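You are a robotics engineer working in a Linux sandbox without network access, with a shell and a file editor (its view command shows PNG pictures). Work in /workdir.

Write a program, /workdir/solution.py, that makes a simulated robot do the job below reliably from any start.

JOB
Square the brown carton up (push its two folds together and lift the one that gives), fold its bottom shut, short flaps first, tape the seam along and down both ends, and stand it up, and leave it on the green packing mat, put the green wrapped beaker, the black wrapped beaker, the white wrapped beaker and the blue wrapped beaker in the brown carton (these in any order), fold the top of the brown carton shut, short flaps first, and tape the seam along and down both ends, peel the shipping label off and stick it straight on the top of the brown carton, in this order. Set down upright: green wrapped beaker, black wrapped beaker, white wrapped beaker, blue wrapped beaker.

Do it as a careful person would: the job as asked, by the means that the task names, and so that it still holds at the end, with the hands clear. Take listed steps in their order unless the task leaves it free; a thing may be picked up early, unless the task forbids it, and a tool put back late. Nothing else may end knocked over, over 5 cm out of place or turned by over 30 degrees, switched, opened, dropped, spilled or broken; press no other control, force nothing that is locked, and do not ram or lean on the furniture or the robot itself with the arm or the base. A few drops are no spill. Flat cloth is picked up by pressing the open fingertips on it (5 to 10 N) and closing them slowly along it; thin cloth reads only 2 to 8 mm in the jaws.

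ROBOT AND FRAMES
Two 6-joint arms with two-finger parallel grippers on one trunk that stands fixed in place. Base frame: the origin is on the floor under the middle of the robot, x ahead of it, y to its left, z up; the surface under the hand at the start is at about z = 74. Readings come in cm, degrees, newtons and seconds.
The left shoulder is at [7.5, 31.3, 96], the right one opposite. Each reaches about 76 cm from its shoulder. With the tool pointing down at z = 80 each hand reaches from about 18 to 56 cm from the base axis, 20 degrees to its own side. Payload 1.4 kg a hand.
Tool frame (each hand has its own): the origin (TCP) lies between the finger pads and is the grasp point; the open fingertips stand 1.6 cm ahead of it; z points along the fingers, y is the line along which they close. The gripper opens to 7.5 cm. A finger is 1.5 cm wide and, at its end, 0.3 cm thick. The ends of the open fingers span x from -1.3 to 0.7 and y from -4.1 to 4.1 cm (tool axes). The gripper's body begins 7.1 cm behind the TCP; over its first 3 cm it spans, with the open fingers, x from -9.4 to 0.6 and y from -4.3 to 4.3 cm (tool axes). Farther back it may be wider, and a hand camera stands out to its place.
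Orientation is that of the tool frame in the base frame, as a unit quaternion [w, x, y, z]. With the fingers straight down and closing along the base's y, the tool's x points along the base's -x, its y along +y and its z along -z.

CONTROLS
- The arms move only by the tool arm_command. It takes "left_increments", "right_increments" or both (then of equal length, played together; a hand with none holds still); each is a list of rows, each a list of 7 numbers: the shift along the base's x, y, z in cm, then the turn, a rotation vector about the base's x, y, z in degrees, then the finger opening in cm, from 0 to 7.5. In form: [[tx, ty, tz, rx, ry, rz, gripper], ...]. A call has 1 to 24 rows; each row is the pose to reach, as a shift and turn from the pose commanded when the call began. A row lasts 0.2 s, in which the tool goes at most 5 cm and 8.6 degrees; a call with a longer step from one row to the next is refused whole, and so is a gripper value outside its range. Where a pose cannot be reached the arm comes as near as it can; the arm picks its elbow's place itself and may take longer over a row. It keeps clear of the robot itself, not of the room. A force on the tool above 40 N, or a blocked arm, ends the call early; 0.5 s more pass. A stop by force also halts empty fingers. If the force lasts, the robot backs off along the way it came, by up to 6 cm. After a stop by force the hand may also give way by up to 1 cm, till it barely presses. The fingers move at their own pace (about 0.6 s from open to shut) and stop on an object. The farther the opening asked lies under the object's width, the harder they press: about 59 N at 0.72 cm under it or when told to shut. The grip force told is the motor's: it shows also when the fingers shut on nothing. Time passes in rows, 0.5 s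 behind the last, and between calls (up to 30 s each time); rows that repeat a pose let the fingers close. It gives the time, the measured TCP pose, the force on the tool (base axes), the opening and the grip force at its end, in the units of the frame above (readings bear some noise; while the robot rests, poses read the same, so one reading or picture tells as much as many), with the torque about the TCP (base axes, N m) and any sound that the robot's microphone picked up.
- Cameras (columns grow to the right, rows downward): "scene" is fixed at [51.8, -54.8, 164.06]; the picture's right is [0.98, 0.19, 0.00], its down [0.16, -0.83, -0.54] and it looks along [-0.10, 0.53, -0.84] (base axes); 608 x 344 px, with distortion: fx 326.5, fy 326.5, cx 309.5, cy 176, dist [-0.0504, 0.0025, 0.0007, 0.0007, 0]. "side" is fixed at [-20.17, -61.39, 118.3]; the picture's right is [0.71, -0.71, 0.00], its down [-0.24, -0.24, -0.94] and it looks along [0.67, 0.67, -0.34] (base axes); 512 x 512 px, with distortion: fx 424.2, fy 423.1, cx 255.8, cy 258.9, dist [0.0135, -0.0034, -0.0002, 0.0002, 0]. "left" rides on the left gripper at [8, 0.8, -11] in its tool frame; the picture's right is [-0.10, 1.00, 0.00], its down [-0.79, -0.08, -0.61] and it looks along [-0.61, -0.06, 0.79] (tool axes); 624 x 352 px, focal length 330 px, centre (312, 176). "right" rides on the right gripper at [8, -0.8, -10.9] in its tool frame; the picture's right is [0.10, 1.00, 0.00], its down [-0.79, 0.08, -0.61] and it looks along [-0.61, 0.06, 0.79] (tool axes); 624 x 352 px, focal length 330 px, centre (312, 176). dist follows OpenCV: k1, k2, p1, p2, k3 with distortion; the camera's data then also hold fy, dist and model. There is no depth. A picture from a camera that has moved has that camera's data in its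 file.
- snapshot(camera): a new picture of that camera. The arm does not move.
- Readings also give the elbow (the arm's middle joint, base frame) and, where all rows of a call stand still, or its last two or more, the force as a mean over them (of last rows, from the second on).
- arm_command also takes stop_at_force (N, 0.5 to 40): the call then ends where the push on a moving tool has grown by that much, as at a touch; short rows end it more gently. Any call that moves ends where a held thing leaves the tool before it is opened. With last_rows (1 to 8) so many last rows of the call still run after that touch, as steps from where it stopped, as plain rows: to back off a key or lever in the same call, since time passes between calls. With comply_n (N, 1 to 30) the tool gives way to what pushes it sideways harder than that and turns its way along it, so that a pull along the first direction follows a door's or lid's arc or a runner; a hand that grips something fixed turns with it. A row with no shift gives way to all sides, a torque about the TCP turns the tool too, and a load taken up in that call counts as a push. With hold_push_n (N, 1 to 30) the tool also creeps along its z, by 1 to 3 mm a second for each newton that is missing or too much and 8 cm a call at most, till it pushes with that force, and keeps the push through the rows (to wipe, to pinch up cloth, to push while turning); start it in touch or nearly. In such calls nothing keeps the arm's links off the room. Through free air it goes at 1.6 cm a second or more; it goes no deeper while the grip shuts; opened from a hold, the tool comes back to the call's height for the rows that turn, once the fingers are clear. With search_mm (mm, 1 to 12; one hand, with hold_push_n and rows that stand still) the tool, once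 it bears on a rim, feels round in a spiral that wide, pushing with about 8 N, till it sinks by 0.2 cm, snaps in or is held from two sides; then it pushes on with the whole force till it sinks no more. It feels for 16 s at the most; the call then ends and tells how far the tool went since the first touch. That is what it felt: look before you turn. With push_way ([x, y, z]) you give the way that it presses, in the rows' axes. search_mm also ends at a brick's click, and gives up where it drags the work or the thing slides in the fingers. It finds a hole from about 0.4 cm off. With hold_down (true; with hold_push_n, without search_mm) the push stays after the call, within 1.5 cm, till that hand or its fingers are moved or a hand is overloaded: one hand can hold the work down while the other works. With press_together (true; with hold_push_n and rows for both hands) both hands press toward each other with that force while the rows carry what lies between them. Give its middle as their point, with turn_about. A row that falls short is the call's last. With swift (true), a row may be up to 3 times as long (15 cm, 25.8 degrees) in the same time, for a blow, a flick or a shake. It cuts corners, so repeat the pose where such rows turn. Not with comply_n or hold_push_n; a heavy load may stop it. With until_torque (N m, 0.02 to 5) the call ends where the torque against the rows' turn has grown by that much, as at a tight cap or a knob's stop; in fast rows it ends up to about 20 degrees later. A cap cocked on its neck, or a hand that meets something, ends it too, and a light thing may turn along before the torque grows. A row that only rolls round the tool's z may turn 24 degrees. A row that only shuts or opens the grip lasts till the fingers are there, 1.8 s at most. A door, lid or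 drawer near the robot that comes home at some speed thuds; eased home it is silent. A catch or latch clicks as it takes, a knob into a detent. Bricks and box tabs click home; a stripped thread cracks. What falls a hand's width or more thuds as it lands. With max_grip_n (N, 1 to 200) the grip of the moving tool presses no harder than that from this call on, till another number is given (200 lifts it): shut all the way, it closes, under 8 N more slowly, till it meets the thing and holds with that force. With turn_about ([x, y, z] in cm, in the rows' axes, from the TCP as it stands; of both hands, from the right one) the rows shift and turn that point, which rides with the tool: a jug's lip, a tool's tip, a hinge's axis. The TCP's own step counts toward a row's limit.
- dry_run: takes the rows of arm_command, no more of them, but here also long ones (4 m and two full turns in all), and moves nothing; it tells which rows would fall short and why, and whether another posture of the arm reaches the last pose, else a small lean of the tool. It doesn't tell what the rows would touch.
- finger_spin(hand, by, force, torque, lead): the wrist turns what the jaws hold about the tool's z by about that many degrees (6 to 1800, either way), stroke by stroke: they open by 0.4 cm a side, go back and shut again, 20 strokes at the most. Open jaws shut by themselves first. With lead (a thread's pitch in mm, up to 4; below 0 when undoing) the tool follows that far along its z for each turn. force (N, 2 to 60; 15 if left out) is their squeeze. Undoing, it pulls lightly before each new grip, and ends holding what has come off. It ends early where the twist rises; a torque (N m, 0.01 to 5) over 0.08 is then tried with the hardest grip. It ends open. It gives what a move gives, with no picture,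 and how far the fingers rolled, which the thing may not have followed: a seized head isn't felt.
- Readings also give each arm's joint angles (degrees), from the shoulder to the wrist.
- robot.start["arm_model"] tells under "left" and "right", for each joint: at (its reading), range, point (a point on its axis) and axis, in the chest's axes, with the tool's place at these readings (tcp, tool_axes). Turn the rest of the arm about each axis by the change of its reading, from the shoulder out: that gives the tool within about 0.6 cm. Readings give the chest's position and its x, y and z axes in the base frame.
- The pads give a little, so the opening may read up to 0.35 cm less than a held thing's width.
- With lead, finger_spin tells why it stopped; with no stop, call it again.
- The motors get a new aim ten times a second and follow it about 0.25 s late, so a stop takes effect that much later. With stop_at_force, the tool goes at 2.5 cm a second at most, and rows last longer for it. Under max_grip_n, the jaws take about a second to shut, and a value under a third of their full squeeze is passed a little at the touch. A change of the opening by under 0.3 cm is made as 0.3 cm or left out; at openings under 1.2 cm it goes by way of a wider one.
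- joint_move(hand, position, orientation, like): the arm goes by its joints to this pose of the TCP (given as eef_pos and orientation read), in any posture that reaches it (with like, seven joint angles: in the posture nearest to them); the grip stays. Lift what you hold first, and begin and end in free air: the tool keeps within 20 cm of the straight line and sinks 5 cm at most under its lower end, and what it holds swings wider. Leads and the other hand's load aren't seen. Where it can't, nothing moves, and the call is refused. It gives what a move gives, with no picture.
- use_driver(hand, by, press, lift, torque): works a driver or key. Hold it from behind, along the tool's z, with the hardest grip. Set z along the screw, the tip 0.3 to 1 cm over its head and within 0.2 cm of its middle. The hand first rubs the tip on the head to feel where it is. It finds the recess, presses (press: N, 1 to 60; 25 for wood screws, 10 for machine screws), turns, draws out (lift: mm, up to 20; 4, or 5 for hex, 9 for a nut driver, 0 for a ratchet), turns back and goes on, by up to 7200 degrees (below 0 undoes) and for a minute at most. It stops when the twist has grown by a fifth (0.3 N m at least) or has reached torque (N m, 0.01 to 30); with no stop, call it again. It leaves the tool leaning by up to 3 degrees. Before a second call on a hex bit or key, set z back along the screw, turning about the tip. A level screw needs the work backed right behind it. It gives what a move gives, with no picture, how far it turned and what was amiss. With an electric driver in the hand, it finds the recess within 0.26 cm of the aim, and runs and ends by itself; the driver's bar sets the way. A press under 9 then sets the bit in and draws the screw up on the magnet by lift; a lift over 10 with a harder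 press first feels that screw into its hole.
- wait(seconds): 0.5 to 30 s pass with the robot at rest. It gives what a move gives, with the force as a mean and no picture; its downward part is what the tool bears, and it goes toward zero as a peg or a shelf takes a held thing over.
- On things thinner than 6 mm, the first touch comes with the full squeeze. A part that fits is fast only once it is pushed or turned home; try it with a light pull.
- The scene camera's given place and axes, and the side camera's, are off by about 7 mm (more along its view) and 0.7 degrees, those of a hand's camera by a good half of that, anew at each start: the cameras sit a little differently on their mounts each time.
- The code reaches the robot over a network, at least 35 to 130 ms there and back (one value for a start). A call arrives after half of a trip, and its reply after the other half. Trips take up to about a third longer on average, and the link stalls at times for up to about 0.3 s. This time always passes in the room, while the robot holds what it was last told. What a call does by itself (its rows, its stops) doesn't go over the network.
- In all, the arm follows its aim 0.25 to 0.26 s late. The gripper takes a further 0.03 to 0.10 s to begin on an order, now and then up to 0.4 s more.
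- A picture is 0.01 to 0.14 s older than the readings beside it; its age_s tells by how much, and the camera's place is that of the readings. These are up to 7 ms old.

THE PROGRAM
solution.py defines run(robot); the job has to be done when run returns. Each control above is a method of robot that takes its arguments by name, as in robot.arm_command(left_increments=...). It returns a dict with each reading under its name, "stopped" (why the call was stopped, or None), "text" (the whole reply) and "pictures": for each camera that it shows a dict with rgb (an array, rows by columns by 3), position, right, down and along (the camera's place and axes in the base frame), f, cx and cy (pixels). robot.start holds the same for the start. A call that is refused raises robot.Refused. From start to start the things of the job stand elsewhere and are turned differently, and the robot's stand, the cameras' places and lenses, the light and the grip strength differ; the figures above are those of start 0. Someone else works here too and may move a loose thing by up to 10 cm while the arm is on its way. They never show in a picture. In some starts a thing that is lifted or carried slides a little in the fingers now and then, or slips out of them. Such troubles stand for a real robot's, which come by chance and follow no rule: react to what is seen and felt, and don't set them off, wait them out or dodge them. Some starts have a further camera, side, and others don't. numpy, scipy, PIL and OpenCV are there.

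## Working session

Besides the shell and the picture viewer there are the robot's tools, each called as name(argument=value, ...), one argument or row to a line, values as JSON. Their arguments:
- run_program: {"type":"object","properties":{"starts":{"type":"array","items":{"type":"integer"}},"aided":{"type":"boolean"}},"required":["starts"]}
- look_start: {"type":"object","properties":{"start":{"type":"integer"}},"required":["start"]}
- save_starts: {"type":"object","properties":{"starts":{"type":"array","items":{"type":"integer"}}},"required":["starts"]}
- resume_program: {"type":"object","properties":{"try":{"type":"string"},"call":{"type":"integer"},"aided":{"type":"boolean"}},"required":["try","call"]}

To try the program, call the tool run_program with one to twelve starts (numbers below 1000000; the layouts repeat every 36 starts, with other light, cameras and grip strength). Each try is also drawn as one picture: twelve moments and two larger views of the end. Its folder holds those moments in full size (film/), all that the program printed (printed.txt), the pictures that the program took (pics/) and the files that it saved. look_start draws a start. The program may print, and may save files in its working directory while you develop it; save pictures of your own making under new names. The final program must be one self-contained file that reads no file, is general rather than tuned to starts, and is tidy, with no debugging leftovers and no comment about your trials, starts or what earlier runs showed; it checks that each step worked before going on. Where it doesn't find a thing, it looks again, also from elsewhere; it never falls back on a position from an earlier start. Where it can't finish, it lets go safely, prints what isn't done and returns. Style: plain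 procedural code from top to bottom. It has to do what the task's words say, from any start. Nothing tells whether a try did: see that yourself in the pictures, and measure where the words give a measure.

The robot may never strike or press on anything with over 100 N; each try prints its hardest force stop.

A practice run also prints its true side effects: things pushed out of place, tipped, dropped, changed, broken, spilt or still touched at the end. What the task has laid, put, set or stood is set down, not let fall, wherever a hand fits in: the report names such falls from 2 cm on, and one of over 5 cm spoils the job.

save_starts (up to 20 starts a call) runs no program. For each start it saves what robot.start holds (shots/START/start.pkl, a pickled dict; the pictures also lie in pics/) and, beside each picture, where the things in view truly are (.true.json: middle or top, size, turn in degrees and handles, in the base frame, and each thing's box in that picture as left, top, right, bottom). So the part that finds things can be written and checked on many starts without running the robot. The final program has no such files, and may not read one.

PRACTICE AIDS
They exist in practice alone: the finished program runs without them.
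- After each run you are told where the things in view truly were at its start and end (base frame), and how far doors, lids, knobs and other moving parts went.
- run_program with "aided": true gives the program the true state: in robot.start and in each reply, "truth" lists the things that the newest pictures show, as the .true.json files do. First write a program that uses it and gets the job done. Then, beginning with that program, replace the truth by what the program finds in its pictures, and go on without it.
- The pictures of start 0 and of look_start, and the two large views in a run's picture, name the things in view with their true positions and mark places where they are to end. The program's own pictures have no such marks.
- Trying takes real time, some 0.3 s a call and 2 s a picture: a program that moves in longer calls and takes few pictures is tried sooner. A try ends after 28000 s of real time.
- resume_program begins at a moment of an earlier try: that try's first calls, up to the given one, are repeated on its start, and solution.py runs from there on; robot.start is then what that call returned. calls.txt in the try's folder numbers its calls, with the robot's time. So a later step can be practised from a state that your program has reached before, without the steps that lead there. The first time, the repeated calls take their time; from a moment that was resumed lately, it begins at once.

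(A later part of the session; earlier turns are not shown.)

```bash
cd /workdir; ls runs | tail -20; wc -l src/*.py
```

```text
101_start127
101_start129
101_start131
101_start132
101_start133
101_start135
101_start136
102_start127
103_start138
103_start139
103_start140
103_start142
103_start143
103_start145
103_start146
103_start148
103_start157
103_start159
103_start164
103_start177
    85 src/beakers.py
   181 src/calib.py
    10 src/const.py
   178 src/find.py
   193 src/flaps.py
     4 src/head.py
   247 src/job.py
    91 src/kin.py
    63 src/label.py
    28 src/main.py
   198 src/match.py
   314 src/move.py
   129 src/see.py
   176 src/steps.py
   187 src/tape.py
  2084 total
```

```bash
cd /workdir; cat src/job.py
```

```text
# ---------------------------------------------------------------- the job

WORK_HEADING = 48.0
TAPING_GRIP = gun_grip(-5.0, 20, True)
GRIP_HEIGHT = {"lying": 7.85, "bottom open": 12.6, "bottom half shut": 12.6, "bottom shut": 12.6, "bottom ajar": 12.6, "on its side": 7.85,
               "top open": 7.3, "top half shut": 7.3, "top ajar": 7.3, "shut": 6.0}
HINGES_BOTTOM_UP, HINGES_UPRIGHT = 17.7, 10.35


def look_round():
    """Calibrates, finds the things, and chooses spots on the mat that both arms reach."""
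    survey()
    x, y = S["mat"][:2]
    S["place"] = {"flat": vec(np.clip(44, x - 6, x + 6), y - 4, MAT_Z),
                  "turn": vec(np.clip(43, x - 6.8, x + 5), np.clip(-9, y - 4, y + 3.5), MAT_Z),
                  "work": vec(np.clip(43, x - 6.5, x + 5.5), np.clip(-9, y - 4, y + 7), MAT_Z),
                  "fill": vec(np.clip(43, x - 7, x + 5), np.clip(-17 - max(0, x - 48), y - 10, y + 4), MAT_Z),
                  "end": vec(np.clip(43, x - 5, x + 4), np.clip(-12, y - 6, y + 7), MAT_Z)}
    find_label(vec(x + 13, y + 34, LABEL_Z), 42)
    find_beakers(COLOURS)
    S["gun"] = vec(x + 6, y - 36, GUN_Z), rot(EZ, 5)
    S["gun home"] = find_gun()
    find_carton(vec(x, y - 4, MAT_Z), 45, "flat", reach=15, swivel=180)


def free_spot(candidates, things):
    """The first of these spots where a beaker stands clear of things, or else the clearest."""
    return max(candidates, key=lambda p: min(gap_to([(*p, BEAKER_RADIUS)], things), 4))


def other_beakers(colour):
    return standing([foot for other, foot in S["beakers"].items() if other != colour]) + [feeder(), PLATFORM]


def move_beaker(colour, spots, things):
    """Brings a beaker to the first free one of these spots."""
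    for _ in range(4):
        hand = "left" if S["beakers"][colour][1] > -8 else "right"
        if attempt(bring_beaker, hand, colour, free_spot(spots, other_beakers(colour)), other_beakers(colour) + things):
            return
        find_beakers(list(S["beakers"]))
    raise Failed("the %s beaker could not be moved" % colour)


def in_the_way(foot):
    """Whether a beaker stands where the flat carton is to slide or the left hand is to work."""
    box, goal, turn = S["box"], S["place"]["flat"], S["place"]["turn"]
    swept = [(box["at"] + (goal - box["at"]) * t + EZ, box["heading"] * (1 - s), FLAT_HALF, 0) for t, s in ((0, 0.3), (0, 0.6), (0.3, 0.8), (0.6, 0.5), (1, 1))]
    hands = [at_left_fold(goal, 0)] + [at_end("left", c + 7.8 * EZ, 0, lean, 3) for c in (goal + 7.2 * EY, turn) for lean in (-22, 10, 40, 66)]
    return foot[1] < S["mat"][1] + 21 or gap_to([(*foot, BEAKER_RADIUS)], swept) < 1.5 or clearance(hands, 0, standing([foot])) < 2.5


def make_room():
    """Moves beakers that stand in the way."""
    x, y = S["mat"][:2]
    spots = [vec(a, b, TABLE_Z) for a in np.arange(max(29, x - 13), x + 14, 2.5) for b in np.arange(y + 26, y + 47, 2.5) if 25 < np.hypot(a - 6, b - 30) < 55]
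    spots = [p for p in spots if not in_the_way(p)]
    for colour in sorted(COLOURS, key=lambda c: -S["beakers"][c][1]):
        if in_the_way(S["beakers"][colour]):
            move_beaker(colour, sorted(spots, key=lambda p: np.linalg.norm(p - S["beakers"][colour])), [])


def square_up():
    make_room()
    goal, pushes = S["place"]["flat"], [(3, 27), (2, 32), (0, 35), (5, 33), (2, 30)]
    for _ in range(18):
        box = S["box"]
        middle, heading, u = box["at"], box["heading"], rot(EZ, box["heading"]) @ -EY
        if box["shape"] == "lying":
            if box["skew"] < 12:
                return
            attempt(square_again, middle, heading, 90 - box["skew"])
            find_carton(middle - 3 * u, heading, "flat", "lying")
        elif abs(heading) > 6 or np.linalg.norm(middle - goal) > 2:
            attempt(drag_flat, middle, heading, goal)
            find_carton((middle + goal) / 2, heading - np.clip(heading / 2, -22, 22), "flat", reach=14, swivel=42)
        elif pushes:
            attempt(push_folds, middle, heading, *pushes.pop(0))
            find_carton(middle - 5 * u, heading, "flat", "lying")
    raise Failed("the carton did not open")


def place_carton(place, goal_heading, slack=2.0, swivel=6.0):
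    """Brings the carton to a place and heading, unless it is there already. Lifting it also lets skewed walls spring square."""
    goal = S["place"][place]
    for tries in range(4):
        box = S["box"]
        off = max(np.linalg.norm(box["at"] - goal) / slack, abs(box["heading"] - goal_heading) / swivel)
        if off < 1 + tries / 3 and abs(box["skew"]) < 4 + 5 * tries:
            return
        up = GRIP_HEIGHT[box["shape"]] * EZ
        done = attempt(shift_carton, box["at"] + up, box["heading"], goal + up, goal_heading, 1.3 if S["beakers"] else 4.5)
        find_carton(*((goal, goal_heading) if done else (box["at"], box["heading"])), box["shape"])
    raise Failed("the carton could not be brought into place")


def quarter_turn(shape, after, offset=0.0, squeeze=6.0):
    """Turns the carton's near side to the top, into a shape in which the grip is so high over the mat."""
    for _ in range(3):
        if np.linalg.norm(S["box"]["at"] - S["place"]["turn"]) > 10 or abs(S["box"]["heading"]) > 15:
            place_carton("turn", 0, 3)
        box = S["box"]
        before = GRIP_HEIGHT[box["shape"]]
        attempt(turn_over, box["at"] + rot(EZ, box["heading"]) @ vec(offset, 0, before), box["heading"], before, after, S["place"]["turn"], squeeze)
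        if find_carton(S["place"]["turn"], 0, shape, box["shape"], reach=16)["shape"] == shape:
            return
    raise Failed("the carton could not be turned over")


def bring_gun(goal, slack):
    """Puts the gun at a pose on the table, unless it lies there already."""
    for _ in range(10):
        gun = find_gun()
        if np.linalg.norm(gun[0] - goal[0]) < slack and np.linalg.norm(rotvec(gun[1] @ goal[1].T)) < 4 * slack:
            swing(right=HOME)
            return
        swing(left=HOME)
        if gun[1][2, 2] > 0:
            attempt(turn_gun, gun, goal)
        else:
            attempt(flip_gun, gun)
    raise Failed("the tape gun could not be put in its place")


def ready_gun():
    """Lays the gun so that the right hand can take it with its camera over the roller."""
    grip = vec(43, S["place"]["work"][1] - 39, GUN_Z)
    axes = rot(EZ, azimuth("right", grip) + 81)
    bring_gun((grip - axes @ TAPING_GRIP[0], axes), 3)


def hold_and_tape(hinges):
    box, gun = S["box"], S["gun"]
    hold_long_flaps(box["at"] + hinges * EZ, box["heading"])
    if DEBUG: look("scene"); print("held", (true_box()[0] - box["at"])[:2].round(1), round(wrap(2 * (heading_of(true_box()[1][:, 0]) - box["heading"])) / 2), end=" ")  #D
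    take_gun(gun, holding(gun, TAPING_GRIP), holding(gun, TAPING_GRIP))
    tape_seam(box["at"] + (hinges + 0.17) * EZ, box["heading"], TAPING_GRIP)


def seal(hinges, near_done, ajar, shut):
    """Folds the long flaps and tapes them, till the carton is seen with tape on its seam and ends."""
    for _ in range(3):
        place_carton("work", WORK_HEADING)
        folded = attempt(fold_long_flaps, S["box"]["at"] + hinges * EZ, S["box"]["heading"], near_done)
        if find_carton(S["box"]["at"], S["box"]["heading"], ajar, S["box"]["shape"])["shape"] == ajar and folded:
            break
    for _ in range(4):
        ready_gun()
        place_carton("work", WORK_HEADING, 2.5, 4.5)
        attempt(hold_and_tape, hinges)
        find_carton(S["box"]["at"], S["box"]["heading"], shut, ajar)
        if tape_shows(hinges + 0.17):
            S["box"]["shape"] = shut
            return
    raise Failed("the tape does not hold the seam and both ends")


def fold_bottom():
    quarter_turn("bottom open", 12.6)
    ready_gun()
    for _ in range(3):
        place_carton("turn", 0, 3)
        done = attempt(fold_short_flaps, S["box"]["at"] + HINGES_BOTTOM_UP * EZ, S["box"]["heading"], (135, 135))
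        if find_carton(S["box"]["at"], S["box"]["heading"], "bottom half shut", "bottom open")["shape"] == "bottom half shut" and done:
            return
        attempt(spread_long_flaps, S["box"]["at"] + HINGES_BOTTOM_UP * EZ, S["box"]["heading"])
    raise Failed("the short flaps do not stay down")


def tape_bottom():
    seal(HINGES_BOTTOM_UP, False, "bottom ajar", "bottom shut")


def stand_up():
    place_carton("turn", 0, 3)
    quarter_turn("on its side", 7.85)
    quarter_turn("top open", 8.3, -3, 7)
    place_carton("fill", 0)


def fill():
    """The left hand sets each beaker down beside the carton, and the right hand lifts it in."""
    find_beakers(COLOURS)
    seats = list(SEATS)
    for _ in range(9):
        if not seats:
            break
        box = S["box"]
        spots = [vec(max(35, S["mat"][0] - 14) + a, box["at"][1] + 21 + b, TABLE_Z) for a, b in ((0, 0), (2, -1), (-1, 2), (4, 0), (-2, -1))]
        colour = min(S["beakers"], key=lambda c: np.linalg.norm(S["beakers"][c] - spots[0]))
        if np.linalg.norm(S["beakers"][colour] - spots[0]) > 2.5:
            move_beaker(colour, spots, [(box["at"] + 18 * EZ, box["heading"], (7.9, 11.4), 0)])
        if attempt(seat_beaker, colour, box["at"], box["heading"], seats[0]):
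            del S["beakers"][colour], seats[0]
        else:
            find_carton(box["at"], box["heading"], "top open")
            place_carton("fill", 0, 3)
            find_beakers(list(S["beakers"]))
    if S["beakers"]:
        raise Failed("the %s beaker could not be put in" % " and the ".join(S["beakers"]))
    find_carton(S["box"]["at"], S["box"]["heading"], "top open")


def top_flaps_in():
    top, heading = S["box"]["at"] + HINGES_UPRIGHT * EZ, S["box"]["heading"]
    fold_short_flaps(top, heading, (135, 100))
    trap_short_flap(top, heading)


def fold_top():
    for _ in range(3):
        attempt(top_flaps_in)
        if find_carton(S["box"]["at"], S["box"]["heading"], "top half shut", "top open")["shape"] == "top half shut":
            return
        attempt(spread_long_flaps, S["box"]["at"] + HINGES_UPRIGHT * EZ, S["box"]["heading"])
    raise Failed("the short flaps do not stay down")


def tape_top():
    seal(HINGES_UPRIGHT, True, "top ajar", "shut")


def label_carton():
    for _ in range(3):
        if attempt(peel_label, *find_label(S["label"][0], 34)):
            attempt(stick_label, S["box"]["at"] + (HINGES_UPRIGHT + 0.17) * EZ, S["box"]["heading"])
            find_carton(S["box"]["at"], S["box"]["heading"], "shut")
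            turned = label_on_top(HINGES_UPRIGHT + 0.2)
            if turned is not None:
                if turned > 12:
                    print("The label sits %d degrees askew." % turned)
                return
    raise Failed("the label is not on the carton")


def tidy_up():
    bring_gun(S["gun home"], 2.5)
    place_carton("end", 0)
    swing(left=HOME, right=HOME)


STAGES = ((look_round, "finding the things"), (square_up, "squaring the carton up"), (fold_bottom, "folding the bottom's short flaps"),
          (tape_bottom, "shutting and taping the bottom"), (stand_up, "standing the carton up"), (fill, "putting the beakers in"),
          (fold_top, "folding the top's short flaps"), (tape_top, "shutting and taping the top"), (label_carton, "sticking the label on"),
          (tidy_up, "putting the tape gun back and the carton straight on the mat"))
```

```bash
cd /workdir; cat src/steps.py; ls runs/103_start148 runs/103_start148/film; cat runs/103_start148/printed.txt
```

```text
# ---------------------------------------------------------------- squaring and turning the carton

def drag_flat(middle, heading, goal):
    """Presses both hands on the flat carton and slides it toward a goal, and by up to 45 degrees toward lying straight.

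    The fingertips creep over the card, so they go briskly and farther than the carton is to."""
    turn = np.clip(-1.3 * heading, -55, 55)
    shift = (goal - middle) * (1.25 + 3 / (np.linalg.norm(goal - middle) + 1.5))
    shift *= min(1, (12 if abs(heading) < 40 else 3) / (np.linalg.norm(shift) + 0.01))
    slant = np.clip(heading + turn / 2, -22, 22) - turn / 2
    across, along = np.abs(rot(EZ, slant - heading) @ EY)[:2]
    arm = rot(EZ, slant) @ EY * min(10.5 / (across + 0.01), 15.5 / (along + 0.01), 9.5 + abs(turn) / 10)

    def spot(hand, t):
        return middle + shift * (t - 0.1) + 0.9 * EZ + SIDE[hand] * rot(EZ, turn * t) @ arm

    def waypoint(hand, t, lean, up=0.0, down=0.0):
        ahead = spot(hand, t + 0.1) - spot(hand, t)
        return tip_at(spot(hand, t) + up * EZ, hand_axes(0, lean, -SIDE[hand] * 18), down * (0.8 * ahead / (np.linalg.norm(ahead) + 0.02) - EZ))

    lean = {h: best_lean(h, lambda a: [waypoint(h, t, a) for t in (0, 1)], 12, most=56) for h in SIDE}

    def both(t, *how):
        return {h: waypoint(h, t, lean[h], *how) for h in SIDE}

    stages = 2 + int(max(np.linalg.norm(spot(h, 1) - spot(h, 0)) for h in SIDE) / 3)
    swing(**both(0, 16), grips={"left": 0, "right": 0})
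    confirm_carton()
    together(both(0, 1.5), both(0))
    together(*[both(t, 0, 4) for t in np.linspace(0, 1, stages)], both(1), both(1, 1.5), both(1, 16))


def fold_corner(foot, u, angle):
    """The right fold, with the left one at foot and the walls at an angle."""
    a = np.radians(angle)
    return foot + 22.5 * u + 0.35 * EZ + 15.3 * (u * np.cos(a) + EZ * np.sin(a))


def at_left_fold(middle, heading):
    """The waypoint for the left hand beside the flat carton, leaning back as far as it takes to clear the label feeder."""
    choices = [tip_at(middle + 20 * rot(EZ, heading) @ EY, hand_axes(heading, lean, -22)) for lean in (15, 22, 29, 36)]
    return max(choices, key=lambda w: min(clearance([w], 0, [feeder()]), 1.5))


def push_folds(middle, heading, lean, force):
    """Pushes the folds of the flat carton together, lifts the right one and squares the carton up.

    The right fingers overhang the fold, so that they bear on the upper layer alone."""
    u = rot(EZ, heading) @ -EY
    left, right = at_left_fold(middle, heading)[1], hand_axes(heading, 15, lean)
    foot, far = middle - 20.0 * u, middle + 21.8 * u
    swing(left=tip_at(foot + 16 * EZ, left), right=tip_at(far + 16 * EZ, right), grips={"left": 0, "right": 0})
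    confirm_carton()
    follow(left=[tip_at(foot + EZ, left), tip_at(foot, left, -5 * EZ)], right=[tip_at(far + EZ, right), tip_at(far, right, -5 * EZ)], step=2, rest=1)
    mark("down")  #D
    foot[2], far[2] = tip("left")[2], tip("right")[2] + 0.55
    follow(left=[tip_at(foot + 1.7 * u, left, 2 * u - 3 * EZ)], right=[tip_at(far + 0.3 * EZ, right)], step=0.5, rest=2)
    mark("touched")  #D
    foot = tip("left")
    far = foot + 36.9 * u + (far[2] - foot[2]) * EZ
    go("right", tip_at(far + 2.5 * u, right), tip_at(far, right), step=0.8)
    mark("swept")  #D

    def flat(f, up):
        return {"left": tip_at(foot, left, f * u - 3 * EZ), "right": tip_at(far + up * EZ, right, -f * u)}

    def bent(a, f):
        fold = fold_corner(foot, u, a) + 0.2 * u - min(2.5, 0.6 + a / 30) * EZ
        return {"left": tip_at(foot, left, f * u - 3 * EZ),
                "right": tip_at(fold, hand_axes(heading, 15, min(11, lean + (a - 10) / 4)), -f * u)}

    together(flat(10, 0), flat(13, 1.3), step=0.5)
    mark("seated")  #D
    if tip("left")[2] > foot[2] + 1.3 and not FAKE:
        raise Failed("the left fingers slid over the fold")
    slid = ((tip("left") - foot) @ u - 0.8) * u * (not FAKE)
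    foot, far = foot + slid, far + slid
    together(flat(force, 1.5), flat(force, 1.6), flat(force, 1.8), flat(force, 2.3), flat(force, 3), bent(20, 0.72 * force), bent(30, 0.5 * force), bent(40, 0.4 * force), step=1, most_lead=25)
    mark("pushed")  #D
    together(bent(45, 9))
    span = np.linalg.norm(tip("left") - tip("right"))
    print("span %.1f" % span)  #D
    if not 32 < span < 35.6 and not FAKE:
        together(flat(6, 0.3), flat(0, 0.3), step=1)
        raise Failed("the fold did not give")
    together(bent(60, 6), bent(75, 4), bent(90, 3), step=1)
    go("right", *[tip_at(fold_corner(foot, u, a) + out * u - 2 * EZ, aim("right")[1]) for a, out in ((70, 0.5), (50, 0.5), (35, 1), (30, 3))], step=1.5)
    go("right", moved("right", 8 * EZ))
    over_fold(foot, heading, 30)


def square_again(middle, heading, angle):
    """Squares up a carton whose walls have sprung back to an angle."""
    u = rot(EZ, heading) @ -EY
    foot = middle - (11.5 + 7.6 * np.cos(np.radians(angle))) * u
    left = at_left_fold(foot + 18.6 * u, heading)[1]
    swing(left=tip_at(foot - 4 * u + 22 * EZ, left), right=tip_at(foot + 38 * u + 24 * EZ, hand_axes(heading, 15, 22)), grips={"left": 0})
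    go("left", tip_at(foot - 2 * u + 2 * EZ, left), tip_at(foot - 1.5 * u, left, -4 * EZ), tip_at(foot, left, -4 * EZ), step=2)
    over_fold(foot, heading, angle)


def over_fold(foot, heading, first):
    """Takes the raised fold between the right hand's fingers and bends the walls well past square, so that they spring back to it."""
    jaws, lean, u = 7.0, np.radians(22), rot(EZ, heading) @ -EY
    left, right = aim("left")[1], hand_axes(heading, 15, 22)
    across, along = -u * np.cos(lean) + EZ * np.sin(lean), -u * np.sin(lean) - EZ * np.cos(lean)

    def astride(angle):
        corner, a = fold_corner(foot, u, angle), np.radians(angle)
        if angle < 70:
            return corner + 2.3 * along + jaws / 2 * across
        return corner - jaws * np.sin(a + lean) / np.sin(a) * u - jaws / 2 * across

    go("right", tip_at(astride(first) + 4 * u + 6 * EZ, right), grip=jaws)
    go("right", tip_at(astride(first) + 3 * u, right), tip_at(astride(first), right), step=1.5)
    arc = [point for point in ((first + 1, 4, 0), (45, 5, 0), (60, 4, 0), (75, 3, 3), (91, 2, 10)) if point[0] > first]
    follow(left=[tip_at(foot, left, f * u - 5 * EZ) for _, f, _ in arc], right=[tip_at(astride(a), right, -f * u - d * EZ) for a, f, d in arc], step=1)
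    go("left", moved("left", -1.5 * u + 6 * EZ), moved("left", -8 * u + 20 * EZ))
    go("right", *[tip_at(astride(a), right, -f * u - d * EZ) for a, f, d in ((100, 1, 10), (115, 0, 8), (135, 0, 7))], step=1)
    pause(25)
    go("right", *[tip_at(astride(a) + up * EZ, right) for a, up in ((125, 0), (110, 0.3), (95, 1), (90, 3), (90, 10))], step=1)


def at_end(hand, middle, heading, lean, gap=0.0, squeeze=0.0, down=0.0):
    """The waypoint with a hand's shut fingertips at the middle of its end wall."""
    inward = SIDE[hand] * rot(EZ, heading) @ -EY
    splay = 36 - min(12, max(0, -SIDE[hand] * heading / 3.5))
    return tip_at(middle - (11.35 + gap) * inward, hand_axes(heading, lean, -SIDE[hand] * splay), squeeze * inward - down * EZ)


def by_its_ends(*how):
    return {h: at_end(h, *how) for h in SIDE}


def in_reach(*pairs, room=3):
    return all(solve(h, *w[:2])[1] > room and solve(h, *w[:2])[0][2] < 158 for pair in pairs for h, w in pair.items())


def together(*pairs, **how):
    follow(**{h: [pair[h] for pair in pairs] for h in SIDE}, **how)


def turn_over(middle, heading, before, after, goal, squeeze=6.0):
    """Takes the carton between both hands by its end walls and turns its near side to the top.

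    before and after are the heights of the grip over the mat; goal is where the grip ends.
    What the wrists lack of a quarter turn, the carton makes up for by rolling over its edge."""
    def on_edge(angle, lift=0.0):
        sin, cos = np.sin(np.radians(angle)), np.cos(np.radians(angle))
        return vec(goal[0] + before * (sin - 1) - after * cos, goal[1], MAT_Z + before * cos + after * sin + lift)

    def aloft(first, amount):
        return [by_its_ends(on_edge(a, 1.5) * EZ + (middle + (on_edge(amount) - middle) * min(1.0, a / 50)) * (EX + EY), heading * (1 - a / amount), first - a, 0, squeeze)
                for a in np.linspace(0, amount, 7)]

    def least_lean(centre, least, gap=0.0):
        return min(lean for lean in range(least, 42, 2) if lean == 40 or in_reach(by_its_ends(centre, 0, lean, gap)))

    first = max(lean for lean in range(40, 72, 2) if lean == 40 or in_reach(by_its_ends(middle, heading, lean), by_its_ends(middle, heading, lean, 2.5)))
    amount = max(a for a in range(66, 91, 2) if a == 66 or in_reach(*aloft(first, a)[3:]))
    roll = [(on_edge(a), least_lean(on_edge(a), first - amount)) for a in np.linspace(amount, 90, 4)]
    last = roll[-1][1]
    print("lean", first, amount, [r[1] for r in roll])  #D
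    swing(**by_its_ends(middle + 20 * EZ, heading, 40, 5), grips={"left": 0, "right": 0})
    confirm_carton()
    together(by_its_ends(middle + 8 * EZ, heading, first, 4), by_its_ends(middle, heading, first, 2.5))
    together(by_its_ends(middle, heading, first), by_its_ends(middle, heading, first, 0, squeeze), step=1)
    mark("held")  #D
    together(*aloft(first, amount), step=1.5, turn=4)
    mark("turned")  #D
    together(by_its_ends(on_edge(amount), 0, first - amount, 0, squeeze), *[by_its_ends(centre, 0, lean, 0, squeeze, 0.5) for centre, lean in roll], step=0.6, rest=2)
    mark("down")  #D
    together(by_its_ends(on_edge(90), 0, last), by_its_ends(on_edge(90), 0, last + 4, 2.5), step=1)
    together(by_its_ends(on_edge(90, 5), 0, min(last + 24, 35), 4), by_its_ends(on_edge(90, 14), 0, 35, 5))
runs/103_start148:
calls.txt
film
film.png
pics
printed.txt
solution.py

runs/103_start148/film:
00_0s.png
01_47s.png
02_131s.png
03_185s.png
04_243s.png
05_371s.png
06_503s.png
07_572s.png
08_618s.png
09_733s.png
10_842s.png
11_875s.png
Stopped: the carton is not to be seen as it should be.
Not done: standing the carton up; putting the beakers in; folding the top's short flaps; shutting and taping the top; sticking the label on; putting the tape gun back and the carton straight on the mat.
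```

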